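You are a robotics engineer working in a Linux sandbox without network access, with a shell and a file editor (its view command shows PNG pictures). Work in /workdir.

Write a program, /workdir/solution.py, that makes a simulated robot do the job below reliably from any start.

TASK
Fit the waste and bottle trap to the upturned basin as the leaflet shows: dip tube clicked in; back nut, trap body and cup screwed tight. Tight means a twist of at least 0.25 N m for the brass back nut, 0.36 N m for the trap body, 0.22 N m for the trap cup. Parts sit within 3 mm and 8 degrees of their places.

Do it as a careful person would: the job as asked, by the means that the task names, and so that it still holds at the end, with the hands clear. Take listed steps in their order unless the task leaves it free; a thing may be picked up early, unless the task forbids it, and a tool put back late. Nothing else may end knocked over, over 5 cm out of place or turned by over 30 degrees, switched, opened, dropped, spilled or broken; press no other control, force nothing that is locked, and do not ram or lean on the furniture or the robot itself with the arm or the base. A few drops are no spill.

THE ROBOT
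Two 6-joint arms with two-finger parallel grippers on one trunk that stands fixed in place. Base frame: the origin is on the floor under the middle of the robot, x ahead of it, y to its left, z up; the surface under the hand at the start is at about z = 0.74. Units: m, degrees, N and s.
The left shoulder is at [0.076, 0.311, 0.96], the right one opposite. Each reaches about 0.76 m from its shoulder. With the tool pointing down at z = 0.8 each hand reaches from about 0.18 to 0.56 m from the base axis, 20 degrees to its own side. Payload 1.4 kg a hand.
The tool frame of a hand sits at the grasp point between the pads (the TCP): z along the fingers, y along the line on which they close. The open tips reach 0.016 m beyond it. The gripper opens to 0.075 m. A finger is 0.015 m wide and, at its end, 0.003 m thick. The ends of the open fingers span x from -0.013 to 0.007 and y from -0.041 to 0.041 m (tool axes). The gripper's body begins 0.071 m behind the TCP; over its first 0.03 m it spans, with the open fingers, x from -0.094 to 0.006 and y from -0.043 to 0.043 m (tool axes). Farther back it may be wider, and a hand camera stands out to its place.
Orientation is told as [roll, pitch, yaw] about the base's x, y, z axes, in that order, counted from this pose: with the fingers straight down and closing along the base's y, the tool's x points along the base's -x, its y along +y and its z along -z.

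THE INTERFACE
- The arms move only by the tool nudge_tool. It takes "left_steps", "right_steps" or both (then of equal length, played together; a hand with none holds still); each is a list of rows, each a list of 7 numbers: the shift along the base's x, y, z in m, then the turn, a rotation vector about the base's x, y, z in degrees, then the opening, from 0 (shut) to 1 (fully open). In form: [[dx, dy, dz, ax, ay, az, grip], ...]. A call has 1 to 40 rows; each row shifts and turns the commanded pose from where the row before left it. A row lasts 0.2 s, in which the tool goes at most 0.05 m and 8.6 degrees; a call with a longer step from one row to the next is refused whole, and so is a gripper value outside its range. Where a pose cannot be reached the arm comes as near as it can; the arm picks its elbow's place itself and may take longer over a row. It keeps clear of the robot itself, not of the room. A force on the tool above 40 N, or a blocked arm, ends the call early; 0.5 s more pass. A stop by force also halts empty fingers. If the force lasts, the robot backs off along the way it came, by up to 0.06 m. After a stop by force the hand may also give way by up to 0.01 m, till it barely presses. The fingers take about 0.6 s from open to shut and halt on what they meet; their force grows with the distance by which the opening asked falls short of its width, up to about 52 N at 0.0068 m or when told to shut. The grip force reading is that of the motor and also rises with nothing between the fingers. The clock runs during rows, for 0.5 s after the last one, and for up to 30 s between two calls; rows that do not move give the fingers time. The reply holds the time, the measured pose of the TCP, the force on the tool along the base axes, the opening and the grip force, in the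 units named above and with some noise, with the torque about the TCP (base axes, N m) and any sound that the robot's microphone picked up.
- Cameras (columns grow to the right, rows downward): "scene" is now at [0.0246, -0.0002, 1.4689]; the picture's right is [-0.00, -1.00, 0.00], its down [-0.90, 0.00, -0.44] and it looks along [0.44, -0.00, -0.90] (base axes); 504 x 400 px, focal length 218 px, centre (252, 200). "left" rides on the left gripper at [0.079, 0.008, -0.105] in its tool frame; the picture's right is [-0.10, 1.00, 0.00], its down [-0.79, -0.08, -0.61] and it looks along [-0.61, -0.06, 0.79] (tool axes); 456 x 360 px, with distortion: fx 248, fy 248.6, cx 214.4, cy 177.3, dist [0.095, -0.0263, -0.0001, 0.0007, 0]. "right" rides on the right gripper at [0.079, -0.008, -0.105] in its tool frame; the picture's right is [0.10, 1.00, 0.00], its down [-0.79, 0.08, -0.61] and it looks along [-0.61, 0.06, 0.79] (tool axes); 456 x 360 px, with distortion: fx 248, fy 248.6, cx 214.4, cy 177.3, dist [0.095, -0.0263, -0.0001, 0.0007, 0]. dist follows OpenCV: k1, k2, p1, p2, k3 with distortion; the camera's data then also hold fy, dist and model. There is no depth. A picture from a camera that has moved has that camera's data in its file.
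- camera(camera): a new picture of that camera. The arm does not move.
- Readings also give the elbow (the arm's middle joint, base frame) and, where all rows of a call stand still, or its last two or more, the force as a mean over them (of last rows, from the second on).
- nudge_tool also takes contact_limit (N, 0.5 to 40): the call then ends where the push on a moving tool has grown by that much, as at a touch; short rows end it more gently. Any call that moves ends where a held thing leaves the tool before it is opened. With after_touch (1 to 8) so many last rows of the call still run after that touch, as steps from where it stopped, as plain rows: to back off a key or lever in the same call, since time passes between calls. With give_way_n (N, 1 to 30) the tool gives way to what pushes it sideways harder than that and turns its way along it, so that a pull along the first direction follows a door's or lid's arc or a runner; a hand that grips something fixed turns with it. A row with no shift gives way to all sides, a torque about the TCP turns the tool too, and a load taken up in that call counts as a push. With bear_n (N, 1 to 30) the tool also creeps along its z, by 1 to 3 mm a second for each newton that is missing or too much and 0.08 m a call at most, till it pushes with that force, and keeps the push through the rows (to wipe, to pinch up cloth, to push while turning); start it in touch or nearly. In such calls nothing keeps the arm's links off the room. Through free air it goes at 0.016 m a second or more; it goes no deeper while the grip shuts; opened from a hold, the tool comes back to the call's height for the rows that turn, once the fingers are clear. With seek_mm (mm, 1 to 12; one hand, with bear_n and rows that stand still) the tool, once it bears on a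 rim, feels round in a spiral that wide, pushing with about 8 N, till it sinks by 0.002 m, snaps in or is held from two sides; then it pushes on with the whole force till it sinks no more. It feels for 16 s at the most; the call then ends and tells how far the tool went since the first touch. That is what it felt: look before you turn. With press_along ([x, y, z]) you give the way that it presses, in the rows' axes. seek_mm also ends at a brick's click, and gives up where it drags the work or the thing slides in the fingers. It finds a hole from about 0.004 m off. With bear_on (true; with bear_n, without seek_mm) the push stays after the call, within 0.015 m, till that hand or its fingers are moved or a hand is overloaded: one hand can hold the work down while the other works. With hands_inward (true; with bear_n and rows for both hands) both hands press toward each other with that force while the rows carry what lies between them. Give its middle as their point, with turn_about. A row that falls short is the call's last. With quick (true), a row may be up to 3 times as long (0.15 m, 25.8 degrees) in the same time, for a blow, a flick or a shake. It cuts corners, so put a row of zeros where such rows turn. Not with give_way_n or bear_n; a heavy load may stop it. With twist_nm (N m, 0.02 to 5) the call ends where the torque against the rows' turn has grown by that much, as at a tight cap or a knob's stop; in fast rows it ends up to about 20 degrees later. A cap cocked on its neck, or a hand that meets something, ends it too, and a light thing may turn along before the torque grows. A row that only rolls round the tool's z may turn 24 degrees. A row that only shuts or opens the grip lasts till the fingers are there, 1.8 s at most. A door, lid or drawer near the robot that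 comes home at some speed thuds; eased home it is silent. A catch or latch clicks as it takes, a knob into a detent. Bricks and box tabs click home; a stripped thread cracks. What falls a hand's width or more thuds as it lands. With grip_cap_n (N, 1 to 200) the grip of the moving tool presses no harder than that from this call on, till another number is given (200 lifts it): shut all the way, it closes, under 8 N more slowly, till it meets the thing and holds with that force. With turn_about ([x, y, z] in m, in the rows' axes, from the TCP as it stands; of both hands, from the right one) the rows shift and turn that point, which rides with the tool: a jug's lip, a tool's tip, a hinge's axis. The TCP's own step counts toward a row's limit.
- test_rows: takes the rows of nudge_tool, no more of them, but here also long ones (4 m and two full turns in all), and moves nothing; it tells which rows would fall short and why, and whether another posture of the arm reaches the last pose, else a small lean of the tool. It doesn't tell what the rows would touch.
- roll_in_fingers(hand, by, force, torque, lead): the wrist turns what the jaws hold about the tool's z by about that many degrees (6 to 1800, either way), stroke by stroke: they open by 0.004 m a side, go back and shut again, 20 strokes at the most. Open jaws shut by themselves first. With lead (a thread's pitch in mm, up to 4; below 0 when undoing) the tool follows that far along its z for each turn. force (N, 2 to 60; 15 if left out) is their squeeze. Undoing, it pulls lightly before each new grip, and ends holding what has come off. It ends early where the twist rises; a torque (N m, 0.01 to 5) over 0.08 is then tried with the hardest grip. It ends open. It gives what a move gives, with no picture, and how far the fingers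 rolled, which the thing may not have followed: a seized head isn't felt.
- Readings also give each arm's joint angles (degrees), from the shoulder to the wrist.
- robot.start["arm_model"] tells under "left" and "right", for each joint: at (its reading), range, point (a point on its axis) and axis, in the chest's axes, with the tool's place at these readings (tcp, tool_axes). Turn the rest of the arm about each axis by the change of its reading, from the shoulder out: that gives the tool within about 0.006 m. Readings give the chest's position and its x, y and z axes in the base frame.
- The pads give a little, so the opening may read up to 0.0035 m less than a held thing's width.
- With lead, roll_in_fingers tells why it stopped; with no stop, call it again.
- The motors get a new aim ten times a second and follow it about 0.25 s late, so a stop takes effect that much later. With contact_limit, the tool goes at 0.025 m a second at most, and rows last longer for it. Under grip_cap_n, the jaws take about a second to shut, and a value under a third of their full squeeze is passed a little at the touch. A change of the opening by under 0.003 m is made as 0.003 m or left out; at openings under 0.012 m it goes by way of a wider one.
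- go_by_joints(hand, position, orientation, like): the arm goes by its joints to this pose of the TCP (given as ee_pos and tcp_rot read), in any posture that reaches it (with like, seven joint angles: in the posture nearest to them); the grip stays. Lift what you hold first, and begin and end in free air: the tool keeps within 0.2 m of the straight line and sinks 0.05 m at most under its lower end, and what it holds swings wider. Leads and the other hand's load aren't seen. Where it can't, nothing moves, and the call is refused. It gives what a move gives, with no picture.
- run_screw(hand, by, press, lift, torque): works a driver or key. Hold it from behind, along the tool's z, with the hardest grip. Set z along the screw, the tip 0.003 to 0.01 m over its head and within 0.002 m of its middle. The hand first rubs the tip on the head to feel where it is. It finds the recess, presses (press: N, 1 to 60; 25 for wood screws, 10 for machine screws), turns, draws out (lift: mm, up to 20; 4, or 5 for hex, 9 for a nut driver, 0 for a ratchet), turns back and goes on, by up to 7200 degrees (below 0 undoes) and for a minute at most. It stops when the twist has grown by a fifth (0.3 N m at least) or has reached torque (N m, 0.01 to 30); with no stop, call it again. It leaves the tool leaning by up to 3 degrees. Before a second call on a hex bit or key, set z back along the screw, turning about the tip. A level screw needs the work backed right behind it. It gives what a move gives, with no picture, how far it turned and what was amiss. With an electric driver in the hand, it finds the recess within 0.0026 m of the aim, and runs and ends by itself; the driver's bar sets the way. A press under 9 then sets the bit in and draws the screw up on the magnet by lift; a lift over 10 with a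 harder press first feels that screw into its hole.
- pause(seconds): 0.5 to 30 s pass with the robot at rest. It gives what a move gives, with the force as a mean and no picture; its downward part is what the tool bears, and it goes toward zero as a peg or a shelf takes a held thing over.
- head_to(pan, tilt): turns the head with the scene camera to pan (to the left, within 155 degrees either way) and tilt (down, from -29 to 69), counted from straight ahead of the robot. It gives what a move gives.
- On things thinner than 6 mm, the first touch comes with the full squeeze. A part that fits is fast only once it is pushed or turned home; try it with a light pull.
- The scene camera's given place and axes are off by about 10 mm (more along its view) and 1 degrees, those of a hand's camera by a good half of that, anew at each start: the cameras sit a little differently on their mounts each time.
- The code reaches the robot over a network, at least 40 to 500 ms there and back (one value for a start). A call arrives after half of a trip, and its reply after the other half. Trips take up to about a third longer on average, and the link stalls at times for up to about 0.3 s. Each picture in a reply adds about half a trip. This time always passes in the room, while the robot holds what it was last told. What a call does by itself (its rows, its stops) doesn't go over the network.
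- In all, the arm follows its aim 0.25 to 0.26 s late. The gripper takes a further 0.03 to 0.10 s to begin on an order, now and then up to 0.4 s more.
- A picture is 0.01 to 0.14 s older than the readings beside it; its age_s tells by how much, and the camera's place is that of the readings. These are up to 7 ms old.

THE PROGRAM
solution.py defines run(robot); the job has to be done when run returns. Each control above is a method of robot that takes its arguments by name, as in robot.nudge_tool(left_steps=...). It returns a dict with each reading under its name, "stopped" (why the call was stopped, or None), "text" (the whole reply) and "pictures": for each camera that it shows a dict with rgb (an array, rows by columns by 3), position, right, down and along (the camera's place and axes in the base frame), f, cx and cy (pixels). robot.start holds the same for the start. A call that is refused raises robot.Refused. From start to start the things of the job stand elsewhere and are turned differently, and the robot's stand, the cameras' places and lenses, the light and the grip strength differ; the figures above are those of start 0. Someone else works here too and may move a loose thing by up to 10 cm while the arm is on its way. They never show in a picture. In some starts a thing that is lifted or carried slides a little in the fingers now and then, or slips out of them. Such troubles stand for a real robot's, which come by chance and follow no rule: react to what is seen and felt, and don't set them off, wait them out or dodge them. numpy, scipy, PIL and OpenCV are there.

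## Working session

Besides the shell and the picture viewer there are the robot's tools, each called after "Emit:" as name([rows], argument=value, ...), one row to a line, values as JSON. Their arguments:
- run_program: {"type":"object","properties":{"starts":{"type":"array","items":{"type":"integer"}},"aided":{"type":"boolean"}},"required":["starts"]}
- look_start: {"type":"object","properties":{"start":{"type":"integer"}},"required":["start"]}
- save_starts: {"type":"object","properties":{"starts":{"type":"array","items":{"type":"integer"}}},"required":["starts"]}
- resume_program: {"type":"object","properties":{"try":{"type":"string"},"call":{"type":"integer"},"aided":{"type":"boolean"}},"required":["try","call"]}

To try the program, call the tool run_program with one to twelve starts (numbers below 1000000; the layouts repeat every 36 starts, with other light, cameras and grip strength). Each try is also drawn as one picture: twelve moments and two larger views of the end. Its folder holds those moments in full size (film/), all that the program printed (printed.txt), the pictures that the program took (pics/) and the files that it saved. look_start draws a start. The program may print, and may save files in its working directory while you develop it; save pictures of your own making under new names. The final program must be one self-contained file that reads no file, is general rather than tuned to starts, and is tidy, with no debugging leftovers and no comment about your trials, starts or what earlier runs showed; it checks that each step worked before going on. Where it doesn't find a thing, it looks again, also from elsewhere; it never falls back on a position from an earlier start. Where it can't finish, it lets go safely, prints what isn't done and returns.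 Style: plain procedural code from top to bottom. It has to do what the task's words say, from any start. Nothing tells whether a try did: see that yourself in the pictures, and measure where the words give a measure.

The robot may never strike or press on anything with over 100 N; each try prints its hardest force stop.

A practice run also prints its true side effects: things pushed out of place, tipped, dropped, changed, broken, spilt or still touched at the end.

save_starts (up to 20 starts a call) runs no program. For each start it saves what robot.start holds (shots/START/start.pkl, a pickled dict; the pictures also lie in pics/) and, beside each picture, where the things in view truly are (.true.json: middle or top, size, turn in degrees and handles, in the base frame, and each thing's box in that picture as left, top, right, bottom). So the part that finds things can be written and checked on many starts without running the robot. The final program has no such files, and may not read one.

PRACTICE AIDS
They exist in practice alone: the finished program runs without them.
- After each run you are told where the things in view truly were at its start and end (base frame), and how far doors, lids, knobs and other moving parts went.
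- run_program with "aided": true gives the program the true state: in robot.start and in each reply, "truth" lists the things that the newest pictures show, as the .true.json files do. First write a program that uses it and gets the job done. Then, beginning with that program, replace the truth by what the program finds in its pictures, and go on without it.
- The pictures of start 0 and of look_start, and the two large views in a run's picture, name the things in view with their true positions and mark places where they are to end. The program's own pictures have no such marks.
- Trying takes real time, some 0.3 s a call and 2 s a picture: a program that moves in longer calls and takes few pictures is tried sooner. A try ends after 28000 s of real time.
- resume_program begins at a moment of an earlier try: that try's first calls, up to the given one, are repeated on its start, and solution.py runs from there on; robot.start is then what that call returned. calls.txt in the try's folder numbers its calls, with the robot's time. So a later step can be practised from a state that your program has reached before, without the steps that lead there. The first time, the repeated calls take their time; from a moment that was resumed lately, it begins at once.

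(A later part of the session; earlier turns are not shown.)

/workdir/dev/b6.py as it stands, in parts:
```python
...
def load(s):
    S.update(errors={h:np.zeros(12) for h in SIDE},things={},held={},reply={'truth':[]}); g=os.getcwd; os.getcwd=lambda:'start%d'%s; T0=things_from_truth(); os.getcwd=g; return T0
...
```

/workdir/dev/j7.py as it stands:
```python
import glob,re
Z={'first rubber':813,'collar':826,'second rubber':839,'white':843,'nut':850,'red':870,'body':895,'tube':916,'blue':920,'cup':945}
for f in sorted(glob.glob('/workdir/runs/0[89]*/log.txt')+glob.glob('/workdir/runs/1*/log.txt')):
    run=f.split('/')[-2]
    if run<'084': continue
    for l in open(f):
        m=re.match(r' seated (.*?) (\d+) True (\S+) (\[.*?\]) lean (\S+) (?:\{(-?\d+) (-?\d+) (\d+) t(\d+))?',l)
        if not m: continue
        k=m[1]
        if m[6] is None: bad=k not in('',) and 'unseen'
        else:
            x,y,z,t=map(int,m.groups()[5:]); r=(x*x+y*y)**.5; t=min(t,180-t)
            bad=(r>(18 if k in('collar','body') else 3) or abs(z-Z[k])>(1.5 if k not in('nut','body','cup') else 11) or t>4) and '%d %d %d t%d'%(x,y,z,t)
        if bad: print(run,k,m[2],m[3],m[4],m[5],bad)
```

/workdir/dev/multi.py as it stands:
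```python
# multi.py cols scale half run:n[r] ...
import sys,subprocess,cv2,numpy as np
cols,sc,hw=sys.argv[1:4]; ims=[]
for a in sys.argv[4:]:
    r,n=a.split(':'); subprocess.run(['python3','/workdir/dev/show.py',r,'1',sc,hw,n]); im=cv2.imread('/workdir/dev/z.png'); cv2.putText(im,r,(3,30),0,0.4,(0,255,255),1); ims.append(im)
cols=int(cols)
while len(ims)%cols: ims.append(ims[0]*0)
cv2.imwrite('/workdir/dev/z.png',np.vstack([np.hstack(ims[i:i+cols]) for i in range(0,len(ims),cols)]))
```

Emit:
run_program(starts=[240,243,244,247,250,251,252,255,258,266,267,268], aided=true)

```text
start 240: the program ran to its end; ended at 2136 s after 906 calls; force stops 0; side effects: none; picture: runs/098_start240/film.png
truly, at the start (base frame, m): upturned steel basin middle [0.41, 0.03, 0.806], turned 12.0 degrees; thick rubber washer middle [0.453, 0.467, 0.757], turned -120.0 degrees; grey overflow collar middle [0.517, -0.472, 0.75], turned -1.0 degrees; thick rubber washer middle [0.365, 0.31, 0.757], turned -120.0 degrees; white plastic washer middle [0.409, 0.389, 0.755], turned -120.0 degrees; small red washer middle [0.464, 0.3, 0.755], turned -120.0 degrees; blue sealing ring middle [0.514, 0.387, 0.756], turned -120.0 degrees; brass back nut middle [0.58, -0.346, 0.745], turned 165.0 degrees; trap body middle [0.675, -0.031, 0.766], turned 101.0 degrees; grey dip tube middle [0.441, -0.33, 0.756], turned 56.0 degrees; trap cup middle [0.632, -0.219, 0.764], turned -120.0 degrees; blue taped plastic pipe middle [0.418, -0.565, 0.792], turned -90.0 degrees; red taped copper pipe middle [0.418, -0.615, 0.792], turned -90.0 degrees; long copper pipe middle [0.482, -0.565, 0.804], turned -90.0 degrees; grey blanking plug middle [0.418, -0.665, 0.769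], turned -90.0 degrees; pipe stand middle [0.45, -0.64, 0.753], turned -90.0 degrees
truly, at the end (base frame, m): upturned steel basin middle [0.402, 0.028, 0.806], turned 7.0 degrees; grey overflow collar middle [0.411, 0.035, 0.826], turned 39.0 degrees; blue sealing ring middle [0.403, 0.028, 0.92], turned 139.0 degrees; brass back nut middle [0.402, 0.028, 0.85], turned -172.0 degrees; trap body middle [0.396, 0.04, 0.895], turned 118.0 degrees; trap cup middle [0.402, 0.028, 0.945], turned -82.0 degrees; blue taped plastic pipe middle [0.418, -0.565, 0.792], turned -90.0 degrees; red taped copper pipe middle [0.418, -0.615, 0.792], turned -90.0 degrees; grey blanking plug middle [0.418, -0.665, 0.769], turned -90.0 degrees; long copper pipe middle [0.482, -0.565, 0.804], turned -90.0 degrees; long plastic pipe middle [0.482, -0.615, 0.804], turned -90.0 degrees; washer board middle [0.449, 0.366, 0.747], turned -120.0 degrees; pipe stand middle [0.45, -0.64, 0.753], turned -90.0 degrees; red taped plastic pipe middle [0.482, -0.665, 0.786], turned -90.0 degrees

start 243: the program ran to its end; ended at 2692 s after 1050 calls; force stops 0; side effects: none; picture: runs/098_start243/film.png
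truly, at the start (base frame, m): upturned steel basin middle [0.486, 0.032, 0.806], turned -18.0 degrees; thick rubber washer middle [0.369, 0.461, 0.757], turned -96.0 degrees; grey overflow collar middle [0.348, -0.212, 0.75], turned 174.0 degrees; thick rubber washer middle [0.35, 0.282, 0.757], turned -96.0 degrees; white plastic washer middle [0.359, 0.372, 0.755], turned -96.0 degrees; small red washer middle [0.445, 0.312, 0.755], turned -96.0 degrees; blue sealing ring middle [0.456, 0.412, 0.756], turned -96.0 degrees; brass back nut middle [0.349, -0.389, 0.745], turned -37.0 degrees; trap body middle [0.491, -0.367, 0.766], turned 37.0 degrees; grey dip tube middle [0.537, -0.185, 0.756], turned -113.0 degrees; trap cup middle [0.714, -0.222, 0.764], turned -173.0 degrees; washer board middle [0.405, 0.367, 0.747], turned -96.0 degrees
truly, at the end (base frame, m): upturned steel basin middle [0.484, 0.042, 0.806], turned -26.0 degrees; grey overflow collar middle [0.473, 0.044, 0.826], turned 171.0 degrees; blue sealing ring middle [0.484, 0.042, 0.92], turned 143.0 degrees; brass back nut middle [0.484, 0.042, 0.85], turned 61.0 degrees; trap body middle [0.496, 0.05, 0.895], turned 32.0 degrees; trap cup middle [0.484, 0.042, 0.945], turned -153.0 degrees; washer board middle [0.405, 0.367, 0.747], turned -96.0 degrees; blue taped plastic pipe middle [0.468, -0.565, 0.792], turned -90.0 degrees; red taped copper pipe middle [0.468, -0.615, 0.792], turned -90.0 degrees; grey blanking plug middle [0.468, -0.665, 0.769], turned -90.0 degrees

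start 244: the program ran to its end; ended at 2382 s after 944 calls; force stops 0; side effects: none; picture: runs/098_start244/film.png
truly, at the start (base frame, m): upturned steel basin middle [0.43, -0.01, 0.806], turned -90.0 degrees; thick rubber washer middle [0.347, 0.392, 0.757], turned -108.0 degrees; grey overflow collar middle [0.392, -0.398, 0.75], turned -89.0 degrees; thick rubber washer middle [0.291, 0.221, 0.757], turned -108.0 degrees; white plastic washer middle [0.319, 0.307, 0.755], turned -108.0 degrees; small red washer middle [0.391, 0.231, 0.755], turned -108.0 degrees; blue sealing ring middle [0.422, 0.326, 0.756], turned -108.0 degrees; brass back nut middle [0.274, -0.408, 0.745], turned 150.0 degrees; trap body middle [0.318, -0.265, 0.766], turned -102.0 degrees; grey dip tube middle [0.493, -0.267, 0.756], turned 79.0 degrees; trap cup middle [0.537, -0.399, 0.764], turned -171.0 degrees; washer board middle [0.363, 0.292, 0.747], turned -108.0 degrees; thread tape spool middle [0.35, 0.77, 0.748], turned -90.0 degrees
truly, at the end (base frame, m): upturned steel basin middle [0.417, -0.012, 0.806], turned -99.0 degrees; thick rubber washer middle [0.418, -0.012, 0.839], turned 121.0 degrees; grey overflow collar middle [0.428, -0.017, 0.826], turned -25.0 degrees; thick rubber washer middle [0.418, -0.011, 0.813], turned 124.0 degrees; white plastic washer middle [0.418, -0.012, 0.843], turned 117.0 degrees; blue sealing ring middle [0.417, -0.011, 0.92], turned 155.0 degrees; brass back nut middle [0.417, -0.012, 0.85], turned 124.0 degrees; trap body middle [0.409, -0.023, 0.895], turned -129.0 degrees; grey dip tube middle [0.417, -0.012, 0.916], turned -84.0 degrees; trap cup middle [0.417, -0.012, 0.945], turned -117.0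 degrees; blue taped plastic pipe middle [0.368, -0.615, 0.792], turned -90.0 degrees; red taped copper pipe middle [0.368, -0.665, 0.792], turned -90.0 degrees; long copper pipe middle [0.432, -0.615, 0.804], turned -90.0 degrees; long plastic pipe middle [0.432, -0.665, 0.804], turned -90.0 degrees; grey blanking plug middle [0.368, -0.715, 0.769], turned -90.0 degrees; washer board middle [0.36, 0.293, 0.747], turned -108.0 degrees

start 247: the program ran to its end; ended at 2717 s after 1040 calls; force stops 0; side effects: none; picture: runs/098_start247/film.png
truly, at the start (base frame, m): upturned steel basin middle [0.421, 0.083, 0.806], turned -92.0 degrees; thick rubber washer middle [0.361, 0.502, 0.757], turned -68.0 degrees; grey overflow collar middle [0.277, -0.355, 0.75], turned -9.0 degrees; thick rubber washer middle [0.428, 0.335, 0.757], turned -68.0 degrees; white plastic washer middle [0.395, 0.418, 0.755], turned -68.0 degrees; small red washer middle [0.499, 0.406, 0.755], turned -68.0 degrees; blue sealing ring middle [0.461, 0.499, 0.756], turned -68.0 degrees; brass back nut middle [0.654, -0.046, 0.745], turned -68.0 degrees; trap body middle [0.382, -0.285, 0.766], turned 81.0 degrees; grey dip tube middle [0.27, -0.236, 0.756], turned -107.0 degrees; trap cup middle [0.568, -0.185, 0.764], turned -47.0 degrees; washer board middle [0.437, 0.435, 0.747], turned -68.0 degrees; trap leaflet middle [0.717, 0.236, 0.873], turned -96.0 degrees
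truly, at the end (base frame, m): upturned steel basin middle [0.417, 0.083, 0.806], turned -93.0 degrees; grey overflow collar middle [0.408, 0.09, 0.826], turned 141.0 degrees; blue sealing ring middle [0.418, 0.083, 0.92], turned -28.0 degrees; brass back nut middle [0.417, 0.083, 0.85], turned -40.0 degrees; trap body middle [0.403, 0.085, 0.895], turned 171.0 degrees; trap cup middle [0.417, 0.083, 0.945], turned -28.0 degrees; blue taped plastic pipe middle [0.368, -0.515, 0.792], turned -90.0 degrees; red taped copper pipe middle [0.368, -0.565, 0.792], turned -90.0 degrees; grey blanking plug middle [0.368, -0.615, 0.769], turned -90.0 degrees; long copper pipe middle [0.432, -0.515, 0.804], turned -90.0 degrees; long plastic pipe middle [0.432, -0.565, 0.804], turned -90.0 degrees; pipe stand middle [0.4, -0.59, 0.753], turned -90.0 degrees; red taped plastic pipe middle [0.432, -0.615, 0.786], turned -90.0 degrees; washer board middle [0.437, 0.435, 0.747], turned -68.0 degrees

start 250: the program ran to its end; ended at 2127 s after 893 calls; force stops 0; side effects: none; picture: runs/098_start250/film.png
truly, at the start (base frame, m): upturned steel basin middle [0.402, -0.057, 0.806], turned -99.0 degrees; thick rubber washer middle [0.452, 0.378, 0.757], turned -113.0 degrees; grey overflow collar middle [0.656, -0.202, 0.75], turned 160.0 degrees; thick rubber washer middle [0.382, 0.212, 0.757], turned -113.0 degrees; white plastic washer middle [0.417, 0.295, 0.755], turned -113.0 degrees; small red washer middle [0.483, 0.213, 0.755], turned -113.0 degrees; blue sealing ring middle [0.521, 0.305, 0.756], turned -113.0 degrees; brass back nut middle [0.241, -0.281, 0.745], turned -114.0 degrees; trap body middle [0.535, -0.398, 0.766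], turned -3.0 degrees; grey dip tube middle [0.433, -0.285, 0.756], turned -149.0 degrees; trap cup middle [0.267, -0.377, 0.764], turned 104.0 degrees; washer board middle [0.46, 0.277, 0.747], turned -113.0 degrees
truly, at the end (base frame, m): upturned steel basin middle [0.399, -0.061, 0.806], turned -100.0 degrees; thick rubber washer middle [0.4, -0.061, 0.839], turned 117.0 degrees; grey overflow collar middle [0.387, -0.06, 0.826], turned 172.0 degrees; white plastic washer middle [0.4, -0.061, 0.843], turned 115.0 degrees; blue sealing ring middle [0.399, -0.061, 0.92], turned 129.0 degrees; brass back nut middle [0.399, -0.061, 0.85], turned 10.0 degrees; trap body middle [0.394, -0.075, 0.895], turned -111.0 degrees; grey dip tube middle [0.399, -0.061, 0.916], turned -160.0 degrees; trap cup middle [0.399, -0.061, 0.945], turned -149.0 degrees; blue taped plastic pipe middle [0.368, -0.665, 0.792], turned -90.0 degrees; red taped copper pipe middle [0.368, -0.715, 0.792], turned -90.0 degrees; long copper pipe middle [0.432, -0.665, 0.804], turned -90.0 degrees; thread tape spool middle [0.35, 0.72, 0.748], turned -90.0 degrees; long plastic pipe middle [0.432, -0.715, 0.804], turned -90.0 degrees; grey blanking plug middle [0.368, -0.765, 0.769], turned -90.0 degrees; pipe stand middle [0.4, -0.74, 0.753], turned -90.0 degrees

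start 251: the program ran to its end; ended at 2591 s after 1052 calls; force stops 0; side effects: none; picture: runs/098_start251/film.png
truly, at the start (base frame, m): upturned steel basin middle [0.364, -0.079, 0.806], turned -177.0 degrees; thick rubber washer middle [0.33, 0.306, 0.757], turned -86.0 degrees; grey overflow collar middle [0.258, -0.29, 0.75], turned 87.0 degrees; thick rubber washer middle [0.343, 0.127, 0.757], turned -86.0 degrees; white plastic washer middle [0.336, 0.216, 0.755], turned -86.0 degrees; small red washer middle [0.432, 0.173, 0.755], turned -86.0 degrees; blue sealing ring middle [0.424, 0.273, 0.756], turned -86.0 degrees; brass back nut middle [0.276, -0.501, 0.745], turned -49.0 degrees; trap body middle [0.306, -0.385, 0.766], turned 179.0 degrees; grey dip tube middle [0.429, -0.564, 0.756], turned -142.0 degrees; trap cup middle [0.456, -0.352, 0.764], turned -154.0 degrees; washer board middle [0.382, 0.22, 0.747], turned -86.0 degrees
truly, at the end (base frame, m): upturned steel basin middle [0.355, -0.081, 0.806], turned -178.0 degrees; thick rubber washer middle [0.356, -0.081, 0.839], turned 120.0 degrees; grey overflow collar middle [0.364, -0.074, 0.826], turned 37.0 degrees; thick rubber washer middle [0.355, -0.082, 0.813], turned -149.0 degrees; white plastic washer middle [0.355, -0.081, 0.843], turned -60.0 degrees; brass back nut middle [0.355, -0.081, 0.85], turned 67.0 degrees; trap body middle [0.355, -0.095, 0.895], turned -93.0 degrees; grey dip tube middle [0.355, -0.081, 0.916], turned -76.0 degrees; trap cup middle [0.456, -0.352, 0.764], turned -154.0 degrees; blue taped plastic pipe middle [0.368, -0.665, 0.792], turned -90.0 degrees; washer board middle [0.384, 0.22, 0.747], turned -86.0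 degrees; red taped copper pipe middle [0.368, -0.715, 0.792], turned -90.0 degrees; long copper pipe middle [0.432, -0.665, 0.804], turned -90.0 degrees; long plastic pipe middle [0.432, -0.715, 0.804], turned -90.0 degrees; grey blanking plug middle [0.368, -0.765, 0.769], turned -90.0 degrees; trap leaflet middle [0.683, 0.125, 0.873], turned -88.0 degrees
truly, parts that move: brown mailer right inner wall turns from 90 (shut) to 0 (open) degrees: 0 at the start, 0 to 0 on the way, 0 at the end; brown mailer right wall top turns from 90 (shut) to 0 (open) degrees: 0 at the start, 0 to 0 on the way, 0 at the end; brown mailer right outer wall turns from 90 (shut) to 0 (open) degrees: -0 at the start, -0 to -0 on the way, -0 at the end; stapler arm turns from 0 (shut) to 9 (open) degrees: -0 at the start, -0 to -0 on the way, -0 at the end; brown mailer right front ear turns from 90 (shut) to 0 (open) degrees: -0 at the start, -0 to -0 on the way, -0 at the end

start 252: the program ran to its end; ended at 1117 s after 443 calls; force stops 0; side effects: none; picture: runs/098_start252/film.png
truly, at the start (base frame, m): upturned steel basin middle [0.422, 0.043, 0.806], turned -89.0 degrees; thick rubber washer middle [0.347, 0.449, 0.757], turned -87.0 degrees; grey overflow collar middle [0.349, -0.194, 0.75], turned 37.0 degrees; thick rubber washer middle [0.356, 0.269, 0.757], turned -87.0 degrees; white plastic washer middle [0.351, 0.359, 0.755], turned -87.0 degrees; small red washer middle [0.446, 0.313, 0.755], turned -87.0 degrees; blue sealing ring middle [0.441, 0.413, 0.756], turned -87.0 degrees; brass back nut middle [0.208, -0.005, 0.745], turned -32.0 degrees; trap body middle [0.466, -0.178, 0.766], turned -84.0 degrees; grey dip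 tube middle [0.359, -0.393, 0.756], turned -20.0 degrees; trap cup middle [0.473, -0.427, 0.764], turned -47.0 degrees; blue taped plastic pipe middle [0.368, -0.565, 0.792], turned -90.0 degrees; long copper pipe middle [0.432, -0.565, 0.804], turned -90.0 degrees; red taped copper pipe middle [0.368, -0.615, 0.792], turned -90.0 degrees; long plastic pipe middle [0.432, -0.615, 0.804], turned -90.0 degrees; grey blanking plug middle [0.368, -0.665, 0.769], turned -90.0 degrees
truly, at the end (base frame, m): upturned steel basin middle [0.422, 0.043, 0.806], turned -89.0 degrees; brass back nut middle [0.197, 0.041, 0.745], turned 1.0 degrees; trap body middle [0.466, -0.178, 0.766], turned -84.0 degrees; grey dip tube middle [0.359, -0.393, 0.756], turned -20.0 degrees; trap cup middle [0.473, -0.427, 0.764], turned -47.0 degrees; blue taped plastic pipe middle [0.368, -0.565, 0.792], turned -90.0 degrees; red taped copper pipe middle [0.368, -0.615, 0.792], turned -90.0 degrees; long copper pipe middle [0.432, -0.565, 0.804], turned -90.0 degrees; grey blanking plug middle [0.368, -0.665, 0.769], turned -90.0 degrees; long plastic pipe middle [0.432, -0.615, 0.804], turned -90.0 degrees; pipe stand middle [0.4, -0.64, 0.753], turned -90.0 degrees; red taped plastic pipe middle [0.432, -0.665, 0.786], turned -90.0 degrees; washer board middle [0.397, 0.361, 0.747], turned -87.0 degrees

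start 255: the program ran to its end; ended at 2938 s after 1092 calls; force stops 0; side effects: none; picture: runs/098_start255/film.png
truly, at the start (base frame, m): upturned steel basin middle [0.44, -0.029, 0.806], turned -102.0 degrees; thick rubber washer middle [0.389, 0.359, 0.757], turned -64.0 degrees; grey overflow collar middle [0.508, -0.369, 0.75], turned -42.0 degrees; thick rubber washer middle [0.468, 0.197, 0.757], turned -64.0 degrees; white plastic washer middle [0.428, 0.278, 0.755], turned -64.0 degrees; small red washer middle [0.533, 0.274, 0.755], turned -64.0 degrees; blue sealing ring middle [0.489, 0.364, 0.756], turned -64.0 degrees; brass back nut middle [0.521, -0.499, 0.745], turned -131.0 degrees; trap body middle [0.328, -0.253, 0.766], turned -166.0 degrees; grey dip tube middle [0.419, -0.498, 0.756], turned -102.0 degrees; trap cup middle [0.728, -0.346, 0.764], turned -81.0 degrees; blue taped plastic pipe middle [0.418, -0.615, 0.792], turned -90.0 degrees; red taped copper pipe middle [0.418, -0.665, 0.792], turned -90.0 degrees; long copper pipe middle [0.482, -0.615, 0.804], turned -90.0 degrees; washer board middle [0.47, 0.298, 0.747], turned -64.0 degrees; grey blanking plug middle [0.418, -0.715, 0.769], turned -90.0 degrees
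truly, at the end (base frame, m): upturned steel basin middle [0.423, -0.026, 0.806], turned -103.0 degrees; thick rubber washer middle [0.423, -0.026, 0.839], turned -65.0 degrees; grey overflow collar middle [0.434, -0.03, 0.826], turned -19.0 degrees; thick rubber washer middle [0.423, -0.026, 0.813], turned -55.0 degrees; white plastic washer middle [0.423, -0.026, 0.843], turned -64.0 degrees; blue sealing ring middle [0.423, -0.025, 0.92], turned -51.0 degrees; brass back nut middle [0.423, -0.026, 0.85], turned -51.0 degrees; trap body middle [0.437, -0.022, 0.895], turned 15.0 degrees; grey dip tube middle [0.423, -0.026, 0.916], turned 133.0 degrees; trap cup middle [0.423, -0.026, 0.945], turned -79.0 degrees; blue taped plastic pipe middle [0.418, -0.615, 0.792], turned -90.0 degrees; red taped copper pipe middle [0.418, -0.665, 0.792], turned -90.0 degrees; long copper pipe middle [0.482, -0.615, 0.804], turned -90.0 degrees; grey blanking plug middle [0.418, -0.715, 0.769], turned -90.0 degrees; long plastic pipe middle [0.482, -0.665, 0.804], turned -90.0 degrees

start 258: the program ran to its end; ended at 2360 s after 947 calls; force stops 0; side effects: none; picture: runs/098_start258/film.png
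truly, at the start (base frame, m): upturned steel basin middle [0.48, 0.14, 0.806], turned -90.0 degrees; thick rubber washer middle [0.38, 0.56, 0.757], turned -95.0 degrees; grey overflow collar middle [0.351, -0.111, 0.75], turned 96.0 degrees; thick rubber washer middle [0.365, 0.381, 0.757], turned -95.0 degrees; white plastic washer middle [0.373, 0.47, 0.755], turned -95.0 degrees; small red washer middle [0.46, 0.413, 0.755], turned -95.0 degrees; blue sealing ring middle [0.469, 0.512, 0.756], turned -95.0 degrees; brass back nut middle [0.285, -0.263, 0.745], turned -91.0 degrees; trap body middle [0.613, -0.094, 0.766], turned -144.0 degrees; grey dip tube middle [0.421, -0.046, 0.756], turned -7.0 degrees; trap cup middle [0.462, -0.157, 0.764], turned 136.0 degrees; blue taped plastic pipe middle [0.418, -0.465, 0.792], turned -90.0 degrees; red taped copper pipe middle [0.418, -0.515, 0.792], turned -90.0 degrees; long copper pipe middle [0.482, -0.465, 0.804], turned -90.0 degrees; long plastic pipe middle [0.482, -0.515, 0.804], turned -90.0 degrees; grey blanking plug middle [0.418, -0.565, 0.769], turned -90.0 degrees
truly, at the end (base frame, m): upturned steel basin middle [0.475, 0.148, 0.806], turned -92.0 degrees; grey overflow collar middle [0.472, 0.159, 0.826], turned 110.0 degrees; blue sealing ring middle [0.475, 0.147, 0.92], turned 164.0 degrees; brass back nut middle [0.475, 0.148, 0.85], turned 9.0 degrees; trap body middle [0.488, 0.153, 0.895], turned 23.0 degrees; trap cup middle [0.475, 0.148, 0.945], turned 172.0 degrees; red taped copper pipe middle [0.418, -0.515, 0.792], turned -90.0 degrees; blue taped plastic pipe middle [0.418, -0.465, 0.792], turned -90.0 degrees; washer board middle [0.426, 0.465, 0.747], turned -93.0 degrees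; grey blanking plug middle [0.418, -0.565, 0.769], turned -90.0 degrees; long plastic pipe middle [0.482, -0.515, 0.804], turned -90.0 degrees; long copper pipe middle [0.482, -0.465, 0.804], turned -90.0 degrees; pipe stand middle [0.45, -0.54, 0.753], turned -90.0 degrees; red taped plastic pipe middle [0.482, -0.565, 0.786], turned -90.0 degrees

start 266: the program ran to its end; ended at 2357 s after 882 calls; force stops 0; side effects: none; picture: runs/098_start266/film.png
truly, at the start (base frame, m): upturned steel basin middle [0.435, -0.014, 0.806], turned 104.0 degrees; thick rubber washer middle [0.391, 0.421, 0.757], turned -98.0 degrees; grey overflow collar middle [0.691, -0.337, 0.75], turned 83.0 degrees; thick rubber washer middle [0.367, 0.243, 0.757], turned -98.0 degrees; white plastic washer middle [0.379, 0.332, 0.755], turned -98.0 degrees; small red washer middle [0.463, 0.27, 0.755], turned -98.0 degrees; blue sealing ring middle [0.477, 0.369, 0.756], turned -98.0 degrees; brass back nut middle [0.439, -0.371, 0.745], turned -108.0 degrees; trap body middle [0.385, -0.231, 0.766], turned 8.0 degrees; grey dip tube middle [0.632, -0.235, 0.756], turned 52.0 degrees; trap cup middle [0.298, -0.339, 0.764], turned 174.0 degrees; washer board middle [0.425, 0.326, 0.747], turned -98.0 degrees
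truly, at the end (base frame, m): upturned steel basin middle [0.426, -0.012, 0.806], turned 98.0 degrees; thick rubber washer middle [0.426, -0.011, 0.839], turned 124.0 degrees; grey overflow collar middle [0.431, 0.0, 0.826], turned 71.0 degrees; white plastic washer middle [0.427, -0.011, 0.843], turned 122.0 degrees; blue sealing ring middle [0.427, -0.012, 0.92], turned 135.0 degrees; brass back nut middle [0.426, -0.012, 0.85], turned -52.0 degrees; trap body middle [0.433, -0.025, 0.895], turned -63.0 degrees; grey dip tube middle [0.426, -0.012, 0.916], turned -55.0 degrees; trap cup middle [0.426, -0.012, 0.945], turned -83.0 degrees; blue taped plastic pipe middle [0.418, -0.615, 0.792], turned -90.0 degrees; red taped copper pipe middle [0.418, -0.665, 0.792], turned -90.0 degrees; long copper pipe middle [0.482, -0.615, 0.804], turned -90.0 degrees; washer board middle [0.424, 0.326, 0.747], turned -98.0 degrees; grey blanking plug middle [0.418, -0.715, 0.769], turned -90.0 degrees; long plastic pipe middle [0.482, -0.665, 0.804], turned -90.0 degrees

start 267: the program ran to its end; ended at 2422 s after 865 calls; force stops 0; side effects: none; picture: runs/098_start267/film.png
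truly, at the start (base frame, m): upturned steel basin middle [0.413, 0.053, 0.806], turned -91.0 degrees; thick rubber washer middle [0.3, 0.461, 0.757], turned -77.0 degrees; grey overflow collar middle [0.528, -0.377, 0.75], turned 62.0 degrees; thick rubber washer middle [0.341, 0.286, 0.757], turned -77.0 degrees; white plastic washer middle [0.32, 0.373, 0.755], turned -77.0 degrees; small red washer middle [0.421, 0.345, 0.755], turned -77.0 degrees; blue sealing ring middle [0.399, 0.443, 0.756], turned -77.0 degrees; brass back nut middle [0.634, -0.281, 0.745], turned 162.0 degrees; trap body middle [0.314, -0.362, 0.766], turned -152.0 degrees; grey dip tube middle [0.676, -0.132, 0.756], turned -119.0 degrees; trap cup middle [0.492, -0.245, 0.764], turned 121.0 degrees; washer board middle [0.365, 0.384, 0.747], turned -77.0 degrees; trap leaflet middle [0.687, 0.263, 0.873], turned -84.0 degrees
truly, at the end (base frame, m): upturned steel basin middle [0.408, 0.053, 0.806], turned -93.0 degrees; grey overflow collar middle [0.397, 0.05, 0.826], turned -169.0 degrees; blue sealing ring middle [0.408, 0.052, 0.92], turned 143.0 degrees; brass back nut middle [0.408, 0.053, 0.85], turned -164.0 degrees; trap body middle [0.414, 0.066, 0.895], turned 66.0 degrees; trap cup middle [0.408, 0.053, 0.945], turned 163.0 degrees; blue taped plastic pipe middle [0.368, -0.565, 0.792], turned -90.0 degrees; red taped copper pipe middle [0.368, -0.615, 0.792], turned -90.0 degrees; long copper pipe middle [0.432, -0.565, 0.804], turned -90.0 degrees; washer board middle [0.364, 0.384, 0.747], turned -77.0 degrees; grey blanking plug middle [0.368, -0.665, 0.769], turned -90.0 degrees; long plastic pipe middle [0.432, -0.615, 0.804], turned -90.0 degrees; pipe stand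 middle [0.4, -0.64, 0.753], turned -90.0 degrees; red taped plastic pipe middle [0.432, -0.665, 0.786], turned -90.0 degrees

start 268: the program ran to its end; ended at 2449 s after 1027 calls; force stops 0; side effects: none; picture: runs/098_start268/film.png
truly, at the start (base frame, m): upturned steel basin middle [0.467, 0.013, 0.806], turned -87.0 degrees; thick rubber washer middle [0.455, 0.476, 0.757], turned -102.0 degrees; grey overflow collar middle [0.529, -0.296, 0.75], turned 2.0 degrees; thick rubber washer middle [0.417, 0.3, 0.757], turned -102.0 degrees; white plastic washer middle [0.436, 0.388, 0.755], turned -102.0 degrees; small red washer middle [0.515, 0.32, 0.755], turned -102.0 degrees; blue sealing ring middle [0.537, 0.417, 0.756], turned -102.0 degrees; brass back nut middle [0.292, -0.369, 0.745], turned -117.0 degrees; trap body middle [0.251, -0.143, 0.766], turned 98.0 degrees; grey dip tube middle [0.409, -0.344, 0.756], turned 97.0 degrees; trap cup middle [0.424, -0.204, 0.764], turned 158.0 degrees; washer board middle [0.481, 0.378, 0.747], turned -102.0 degrees
truly, at the end (base frame, m): upturned steel basin middle [0.466, 0.012, 0.806], turned -88.0 degrees; thick rubber washer middle [0.466, 0.012, 0.839], turned 130.0 degrees; grey overflow collar middle [0.476, 0.017, 0.826], turned 25.0 degrees; white plastic washer middle [0.467, 0.012, 0.843], turned 127.0 degrees; blue sealing ring middle [0.466, 0.012, 0.92], turned 131.0 degrees; brass back nut middle [0.466, 0.012, 0.85], turned 7.0 degrees; trap body middle [0.471, -0.001, 0.895], turned -68.0 degrees; grey dip tube middle [0.466, 0.012, 0.916], turned 144.0 degrees; trap cup middle [0.466, 0.012, 0.945], turned -171.0 degrees; blue taped plastic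 pipe middle [0.418, -0.565, 0.792], turned -90.0 degrees; red taped copper pipe middle [0.418, -0.615, 0.792], turned -90.0 degrees; long copper pipe middle [0.482, -0.565, 0.804], turned -90.0 degrees; grey blanking plug middle [0.418, -0.665, 0.769], turned -90.0 degrees; long plastic pipe middle [0.482, -0.615, 0.804], turned -90.0 degrees; pipe stand middle [0.45, -0.64, 0.753], turned -90.0 degrees
```

```bash
cd /workdir; cat > tr.sh <<'E'
#!/bin/bash
for f in runs/$1*/log.txt; do echo -n "$(echo $f | sed 's/.*start//; s/.log.txt//'): "; grep "TROUBLE\|^==" $f | grep -v '== retry' | sed 's/ call.*//; s/ TROUBLE //; s/the //g; s/== /#/; s/ out of fingers//; s/ where it is seen//' | awk '/^#/{k=$0;next}{printf "%s; ",$0}END{print k}' | cut -c1-${2:-600}; done
E
chmod +x tr.sh; ./tr.sh 098; python3 dev/j7.py | grep 098; grep -c aslant runs/098*/log.txt | tr '\n' ' '
```

```text
240: tube does not go down; #end
243: blue slipped; cup did not catch its thread; cup did not catch its thread; #end
244: blue slipped; blue slipped; blue did not go over; blue slipped; #end
247: first rubber slipped; hand does not get down to collar; second rubber has slid in fingers; blue slipped; blue did not go over; blue did not go over; cup did not catch its thread; #end
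250: fingers missed body; body did not catch its thread; #end
251: white does not go down; blue slipped; blue slipped; blue was not found; blue was not found; #blue
252: hand does not get down to nut; nut slipped; fingers missed nut; hand does not get down to nut; nut is no longer under hand; fingers missed nut; fingers missed nut; fingers missed nut; fingers missed nut; fingers missed nut; fingers missed nut; hand does not get down to nut; nut does not stay; nut is out of reach; #nut
255: first rubber did not go over; first rubber has slid in fingers; cup did not catch its thread; #end
258: hand does not get down to nut; red slipped; #end
266: blue did not go over; blue slipped; #end
267: #end
268: hand does not get down to body; blue slipped; #end
098_start247 first rubber 31 0.70 [-0.8 -0.3 0.1] 0.6 unseen
runs/098_start240/log.txt:0 runs/098_start243/log.txt:0 runs/098_start244/log.txt:1 runs/098_start247/log.txt:0 runs/098_start250/log.txt:0 runs/098_start251/log.txt:0 runs/098_start252/log.txt:0 runs/098_start255/log.txt:0 runs/098_start258/log.txt:0 runs/098_start266/log.txt:1 runs/098_start267/log.txt:0 runs/098_start268/log.txt:0 
```

```bash
cd /workdir; sed -n '/== blue/,$p' runs/098_start251/log.txt | cut -c1-130 | grep -v nothing | head -40; grep nothing runs/098_start251/log.txt | awk '{print $2,$4,$5}' | tr '\n' ';' | cut -c1-900; python3 - <<'E'
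import pickle,glob
for f in sorted(glob.glob('/workdir/runs/098_start251/v*.pkl'))[-110:]:
    d=pickle.load(open(f,'rb'))
    for t in d['truth'] or []:
        if 'blue seal' in t['name']: print(f[-8:-4],t['centre'],t['tilt'],t.get('box'),end='; ')
E
```

```text
== blue call 739 t1850 16:47 cpu 60
 plan blue left cost 5/1 tilt 30 hd -85
  seen 122 blue 0.85 1.00 raw z 753.6 lean 0.7 [432.8 261.3 753.8] {off 9 -12 -0 y-86/-89}
  seen 123 blue 0.85 1.00 raw z 753.4 lean 0.7 [432.8 261.5 753.6] {off 9 -11 -0 y-86/-89}
  held 124 0.00 [0.0 0.0 0.0] tip 0.0 w 35.3 unseen
 TROUBLE the blue slipped out of the fingers
== retry blue call 753 t1890 16:47 cpu 62
 find again blue [431.4 260.8 805.5] [432.8 261.5 753.6] [432.8 261.5 753.6]
board [382.5 219.7 740.0] 94 0.05
  seen 126 blue 0.97 1.00 raw z 753.0 lean 1.6 [437.7 263.8 753.8] {off 9 -7 -0 y-84/0}
 plan blue left cost 14/11 tilt 30 hd 96
  seen 127 blue 0.90 1.00 raw z 753.4 lean 1.3 [438.6 263.5 753.7] {off 10 -7 -0 y-84/90}
  seen 128 blue 0.93 1.00 raw z 753.4 lean 1.1 [439.7 262.6 753.6] {off 11 -8 -0 y-84/90}
  held 129 0.00 [0.0 0.0 0.0] tip 0.0 w 34.6 unseen
 TROUBLE the blue slipped out of the fingers
== retry blue call 773 t1939 16:48 cpu 65
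 find again blue [438.7 263.3 803.4] [439.7 262.6 753.6] [439.7 262.6 753.6]
board [385.0 219.6 740.0] 94 0.05
 TROUBLE the blue was not found
== retry blue call 912 t2266 16:50 cpu 104
 find again blue [438.7 263.3 803.4] [439.7 262.6 753.6] [439.7 262.6 753.6]
board [384.9 219.4 740.0] 94 0.05
 TROUBLE the blue was not found
== retry blue call 1052 t2590 16:52 cpu 142
EXC RuntimeError('the blue was not found') fit_part:2477 try_part:2454 take:1879 reach_over:1748 find_again:1928
131 [438.1 263.3;133 [588.0 -504.0;134 [348.0 -624.0;135 [756.0 -504.0;136 [596.0 -76.0;137 [479.4 340.0;138 [479.4 180.0;139 [339.4 340.0;140 [339.4 180.0;141 [619.4 340.0;142 [619.4 180.0;143 [479.4 500.0;144 [479.4 20.0;145 [200.0 340.0;146 [200.0 180.0;147 [340.0 500.0;148 [340.0 20.0;149 [620.0 500.0;150 [620.0 20.0;151 [200.0 500.0;152 [200.0 20.0;153 [480.0 -140.0;154 [340.0 -140.0;155 [620.0 -140.0;156 [200.0 -140.0;157 [480.0 -300.0;158 [340.0 -300.0;159 [620.0 -300.0;160 [200.0 -300.0;161 [480.0 -460.0;162 [340.0 -460.0;163 [620.0 -460.0;164 [200.0 -460.0;165 [480.0 -620.0;166 [340.0 -620.0;167 [620.0 -620.0;168 [200.0 -620.0;169 [359.9 -82.8;169 [359.3 -82.8;170 [359.9 -82.8;170 [359.3 -82.8;171 [359.9 -82.8;171 [359.3 -82.8;172 [359.9 -82.8;172 [359.3 -82.8;173 [359.9 -82.8;173 [359.3 -82.8;174 [359.9 -82.8;174 [359.3 -82.8;176 [438.1 263.3;178 [344.0 -628.0;179 [588.0 -504.0
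v110 [0.424, 0.273, 0.756] 0 None; v111 [0.424, 0.273, 0.756] 0 None; v112 [0.424, 0.273, 0.756] 0 None; v113 [0.424, 0.273, 0.756] 0 None; v114 [0.424, 0.273, 0.756] 0 None; v115 [0.424, 0.273, 0.756] 0 None; v116 [0.424, 0.273, 0.756] 0 None; v117 [0.424, 0.273, 0.756] 0 None; v118 [0.424, 0.273, 0.756] 0 None; v119 [0.424, 0.273, 0.756] 0 None; v120 [0.424, 0.273, 0.756] 0 None; v121 [0.424, 0.273, 0.756] 0 None; v122 [0.424, 0.273, 0.756] 0 None; v123 [0.424, 0.273, 0.756] 0 None; v124 [0.429, 0.271, 0.756] 0 None; v125 [0.429, 0.271, 0.756] 0 None; v126 [0.429, 0.271, 0.756] 0 None; v127 [0.429, 0.271, 0.756] 0 None; v128 [0.429, 0.271, 0.756] 0 None; v129 [0.443, 0.272, 0.776] 90 None; v130 [0.443, 0.272, 0.776] 90 None; v131 [0.443, 0.272, 0.776] 90 None; v132 [0.443, 0.272, 0.776] 90 None; v133 [0.443, 0.272, 0.776] 90 None; v134 [0.443, 0.272, 0.776] 90 None; v135 [0.443, 0.272, 0.776] 90 None; v136 [0.443, 0.272, 0.776] 90 None; v137 [0.443, 0.272, 0.776] 90 None; v138 [0.443, 0.272, 0.776] 90 None; v139 [0.443, 0.272, 0.776] 90 None; v140 [0.443, 0.272, 0.776] 90 None; v141 [0.443, 0.272, 0.776] 90 None; v142 [0.443, 0.272, 0.776] 90 None; v143 [0.443, 0.272, 0.776] 90 None; v144 [0.443, 0.272, 0.776] 90 None; v145 [0.443, 0.272, 0.776] 90 None; v146 [0.443, 0.272, 0.776] 90 None; v147 [0.443, 0.272, 0.776] 90 None; v148 [0.443, 0.272, 0.776] 90 None; v149 [0.443, 0.272, 0.776] 90 None; v150 [0.443, 0.272, 0.776] 90 None; v151 [0.443, 0.272, 0.776] 90 None; v152 [0.443, 0.272, 0.776] 90 None; v153 [0.443, 0.272, 0.776] 90 None; v154 [0.443, 0.272, 0.776] 90 None; v155 [0.443, 0.272, 0.776] 90 None; v156 [0.443, 0.272, 0.776] 90 None; v157 [0.443, 0.272, 0.776] 90 None; v158 [0.443, 0.272, 0.776] 90 None; v159 [0.443, 0.272, 0.776] 90 None; v160 [0.443, 0.272,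 0.776] 90 None; v161 [0.443, 0.272, 0.776] 90 None; v162 [0.443, 0.272, 0.776] 90 None; v163 [0.443, 0.272, 0.776] 90 None; v164 [0.443, 0.272, 0.776] 90 None; v165 [0.443, 0.272, 0.776] 90 None; v166 [0.443, 0.272, 0.776] 90 None; v167 [0.443, 0.272, 0.776] 90 None; v168 [0.443, 0.272, 0.776] 90 None; v169 [0.443, 0.272, 0.776] 90 None; v170 [0.443, 0.272, 0.776] 90 None; v171 [0.443, 0.272, 0.776] 90 None; v172 [0.443, 0.272, 0.776] 90 None; v173 [0.443, 0.272, 0.776] 90 None; v174 [0.443, 0.272, 0.776] 90 None; v175 [0.443, 0.272, 0.776] 90 None; v176 [0.443, 0.272, 0.776] 90 None; v177 [0.443, 0.272, 0.776] 90 None; v178 [0.443, 0.272, 0.776] 90 None; v179 [0.443, 0.272, 0.776] 90 None; v180 [0.443, 0.272, 0.776] 90 None; v181 [0.443, 0.272, 0.776] 90 None; v182 [0.443, 0.272, 0.776] 90 None; v183 [0.443, 0.272, 0.776] 90 None; v184 [0.443, 0.272, 0.776] 90 None; v185 [0.443, 0.272, 0.776] 90 None; v186 [0.443, 0.272, 0.776] 90 None; v187 [0.443, 0.272, 0.776] 90 None; v188 [0.443, 0.272, 0.776] 90 None; v189 [0.443, 0.272, 0.776] 90 None; v190 [0.443, 0.272, 0.776] 90 None; v191 [0.443, 0.272, 0.776] 90 None; v192 [0.443, 0.272, 0.776] 90 None; v193 [0.443, 0.272, 0.776] 90 None; v194 [0.443, 0.272, 0.776] 90 None; v195 [0.443, 0.272, 0.776] 90 None; v196 [0.443, 0.272, 0.776] 90 None; v197 [0.443, 0.272, 0.776] 90 None; v198 [0.443, 0.272, 0.776] 90 None; v199 [0.443, 0.272, 0.776] 90 None; v200 [0.443, 0.272, 0.776] 90 None; v201 [0.443, 0.272, 0.776] 90 None; v202 [0.443, 0.272, 0.776] 90 None; v203 [0.443, 0.272, 0.776] 90 None; v204 [0.443, 0.272, 0.776] 90 None; v205 [0.443, 0.272, 0.776] 90 None; v206 [0.443, 0.272, 0.776] 90 None; v207 [0.443, 0.272, 0.776] 90 None; v208 [0.443, 0.272, 0.776] 90 None; v209 [0.443, 0.272, 0.776] 90 None; v210 [0.443, 0.272,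 0.776] 90 None; v211 [0.443, 0.272, 0.776] 90 None; v212 [0.443, 0.272, 0.776] 90 None; v213 [0.443, 0.272, 0.776] 90 None; v214 [0.443, 0.272, 0.776] 90 None; v215 [0.443, 0.272, 0.776] 90 None; v216 [0.443, 0.272, 0.776] 90 None; v217 [0.443, 0.272, 0.776] 90 None; v218 [0.443, 0.272, 0.776] 90 None; v219 [0.443, 0.272, 0.776] 90 None; 
```

```bash
cd /workdir; sed -n '/== nut/,$p' runs/098_start252/log.txt | cut -c1-140 | grep -v 'nothing\|== retry' | head -75
```

```text
== nut call 168 t425 16:33 cpu 29
 plan nut right cost 4/1 tilt -35 hd -114 -> [260.0 -100.0] up
   !! c171 right hand out of reach, approached as far as the arm can: row 19 (row 19: the arm would meet the robot's body; short by 0.006 m 
  seen 47 nut 0.61 0.90 raw z 752.2 lean 3.0 [204.9 -5.7 743.9] {off -3 -1 4 y-32/55}
 plan nut right cost 10/8 tilt -12 hd -98 -> [440.0 -320.0] up
  seen 48 nut 0.50 0.94 raw z 742.6 lean 1.9 [204.6 -7.5 740.4] {off -3 -3 1 y-32/39}
 plan nut right cost 4/1 tilt -35 hd -114 -> [260.0 -100.0] up
   !! c177 right hand out of reach, approached as far as the arm can: row 17 (row 17: the arm would meet the robot's body; short by 0.009 m 
  seen 49 nut 0.61 0.91 raw z 751.1 lean 2.2 [206.1 -7.0 743.4] {off -2 -2 4 y-32/56}
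 plan nut right cost 11/9 tilt -12 hd -97 -> [440.0 -320.0] up
  seen 50 nut 0.50 0.86 raw z 743.5 lean 1.8 [205.6 -7.4 740.5] {off -2 -2 1 y-32/41}
  seen 51 nut 0.71 0.91 raw z 740.4 lean 1.1 [205.8 -7.4 740.3] {off -2 -2 1 y-32/27}
   !! c185 right hand out of reach, approached as far as the arm can: row 1 (row 1: the arm would meet the robot's body; short by 0.021 m an
    reanchor [ 1.2 -0.1  5.9 -8.4  1.1 14.8]
   !! c187 right hand out of reach, approached as far as the arm can: row 1 (row 1: the arm would meet the robot's body; short by 0.01 m and
   !! c189 right hand out of reach, approached as far as the arm can: row 1 (row 1: the arm would meet the robot's body; short by 0.013 m an
    OFF [-0.1 0.7 10.0] [ 0.5  0.1  1.4 -1.4  0.5  1.4]
 TROUBLE the hand does not get down to the nut
 plan nut right cost 13/11 tilt -40 hd -126 -> [260.0 -100.0] up
  seen 52 nut 0.57 0.87 raw z 739.7 lean 2.7 [205.7 -7.2 740.0] {off -2 -2 1 y-32/28}
  seen 53 nut 0.61 0.88 raw z 749.4 lean 1.6 [206.8 -5.9 744.7] {off -1 -1 5 y-32/27}
   !! c203 stopped in row 4 (right hand): the held thing left the tool
  held 54 0.00 [0.0 0.0 0.0] tip 0.0 w 19.2 unseen
 TROUBLE the nut slipped out of the fingers
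 find again nut [204.4 -8.4 761.5] [206.8 -5.9 744.7] [206.8 -5.9 744.7]
  seen 55 nut 0.69 0.93 raw z 752.0 lean 4.8 [205.8 -7.3 742.3] {off -4 -2 3 y-34/36}
 plan nut right cost 10/7 tilt -40 hd -117 -> [260.0 -100.0] up
  seen 56 nut 0.59 0.94 raw z 750.0 lean 1.2 [208.5 -4.9 743.1] {off -1 0 4 y-34/51}
 plan nut right cost 14/12 tilt -10 hd -41 -> [440.0 -320.0] up
  seen 57 nut 0.61 0.95 raw z 748.6 lean 1.5 [208.4 -5.1 750.2] {off -2 -0 -0 y-34/96}
 plan nut right cost 71/10 tilt -20 hd -116 -> [320.0 -140.0] up
  seen 58 nut 0.57 0.92 raw z 753.7 lean 0.6 [208.1 -6.7 751.8] {off -2 -2 1 y-34/38}
  seen 59 nut 0.63 0.91 raw z 752.8 lean 0.7 [208.0 -6.6 751.8] {off -2 -2 1 y-34/39}
  bad width 0.0525
  bad width 0.0521
 TROUBLE the fingers missed the nut
 plan nut right cost 74/13 tilt -25 hd -114 -> [320.0 -140.0] up
  seen 60 nut 0.58 0.91 raw z 752.8 lean 2.9 [203.6 -1.5 751.5] {off -1 -2 1 y-21/39}
  seen 61 nut 0.61 0.87 raw z 752.3 lean 1.0 [203.7 -1.0 751.5] {off -1 -2 1 y-21/54}
    reanchor [-1.   3.2  0.9 -0.4  3.7  3. ]
    OFF [8.7 21.0 16.0] [-0.4  1.4  0.5  0.1  1.4  1.4]
 TROUBLE the hand does not get down to the nut
 plan nut right cost 82/25 tilt -10 hd -40 -> [320.0 -140.0] up
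  seen 62 nut 0.65 0.94 raw z 753.7 lean 0.8 [202.3 0.1 752.2] {off -3 -1 2 y-21/99}
 plan nut right cost 80/22 tilt -10 hd -55 -> [320.0 -140.0] up
  seen 63 nut 0.62 0.93 raw z 752.7 lean 0.2 [204.4 -0.2 751.7] {off -1 -1 1 y-21/99}
  NOT seen 64 nut 0.10 0.00 None {off -1 -1 1 y-21/99}
 TROUBLE the nut is no longer under the hand
 find again nut [204.4 -0.2 751.7] [204.4 -8.4 761.5] [206.8 -5.9 744.7] [206.8 -5.9 744.7]
  seen 65 nut 0.66 0.91 raw z 753.8 lean 3.9 [203.8 -3.5 751.4] {off -1 -5 1 y-21/-140}
 plan nut right cost 82/21 tilt -25 hd -114 -> [320.0 -140.0] up
  seen 66 nut 0.61 0.90 raw z 751.5 lean 1.3 [203.7 -1.4 751.2] {off -1 -2 1 y-21/41}
  seen 67 nut 0.63 0.87 raw z 751.5 lean 0.3 [203.9 -1.1 751.3] {off -1 -2 1 y-21/41}
  bad width 0.0523
  bad width 0.052
 TROUBLE the fingers missed the nut
 plan nut right cost 87/27 tilt -25 hd -113 -> [320.0 -140.0] up
  seen 68 nut 0.60 0.89 raw z 751.3 lean 1.2 [202.2 0.3 751.1] {off -3 -2 1 y-21/41}
  seen 69 nut 0.66 0.87 raw z 751.6 lean 0.4 [203.9 -0.6 751.4] {off -1 -3 1 y-21/41}
  bad width 0.0521
  bad width 0.0519
 TROUBLE the fingers missed the nut
 plan nut right cost 87/30 tilt -10 hd -53 -> [320.0 -140.0] up
  seen 70 nut 0.57 0.94 raw z 748.1 lean 1.4 [203.7 0.7 750.2] {off -1 -1 -0 y-21/101}
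 plan nut right cost 93/33 tilt -25 hd -113 -> [320.0 -140.0] up
  seen 71 nut 0.60 0.90 raw z 751.0 lean 0.6 [203.7 -0.8 751.0] {off -1 -3 0 y-21/40}
  seen 72 nut 0.64 0.87 raw z 751.4 lean 0.8 [203.5 -0.0 751.2] {off -1 -2 1 y-21/39}
  bad width 0.0523
  bad width 0.052
 TROUBLE the fingers missed the nut
 plan nut right cost 88/30 tilt -10 hd -55 -> [320.0 -140.0] up
  seen 73 nut 0.58 0.95 raw z 747.2 lean 0.7 [204.4 0.2 749.9] {off -1 -2 -1 y-21/114}
 plan nut right cost 99/39 tilt -15 hd -40 -> [320.0 -140.0] up
  seen 74 nut 0.67 0.95 raw z 752.7 lean 0.7 [201.2 1.7 751.8] {off -4 -0 1 y-21/115}
  seen 75 nut 0.66 0.91 raw z 751.9 lean 1.6 [202.7 0.9 751.5] {off -2 -1 1 y-21/100}
```

```bash
cd /workdir; python3 dev/multi.py 4 2.0 75 098_start251:128r 098_start251:131r 098_start251:137r 098_start251:139r 098_start252:47 098_start252:48 098_start252:57 098_start252:59r; python3 - <<'E'
import cv2,pickle
a=cv2.imread('/workdir/dev/z.png')
ims=[cv2.resize(pickle.load(open('/workdir/runs/098_start251/v%03d.pkl'%n,'rb'))['pic']['rgb'][::-1,::-1,::-1],(400,316)) for n in (129,131,137)]
import numpy as np
cv2.imwrite('/workdir/dev/z.png',np.vstack([a,np.hstack(ims)]))
E
```

```text
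(no output)
```

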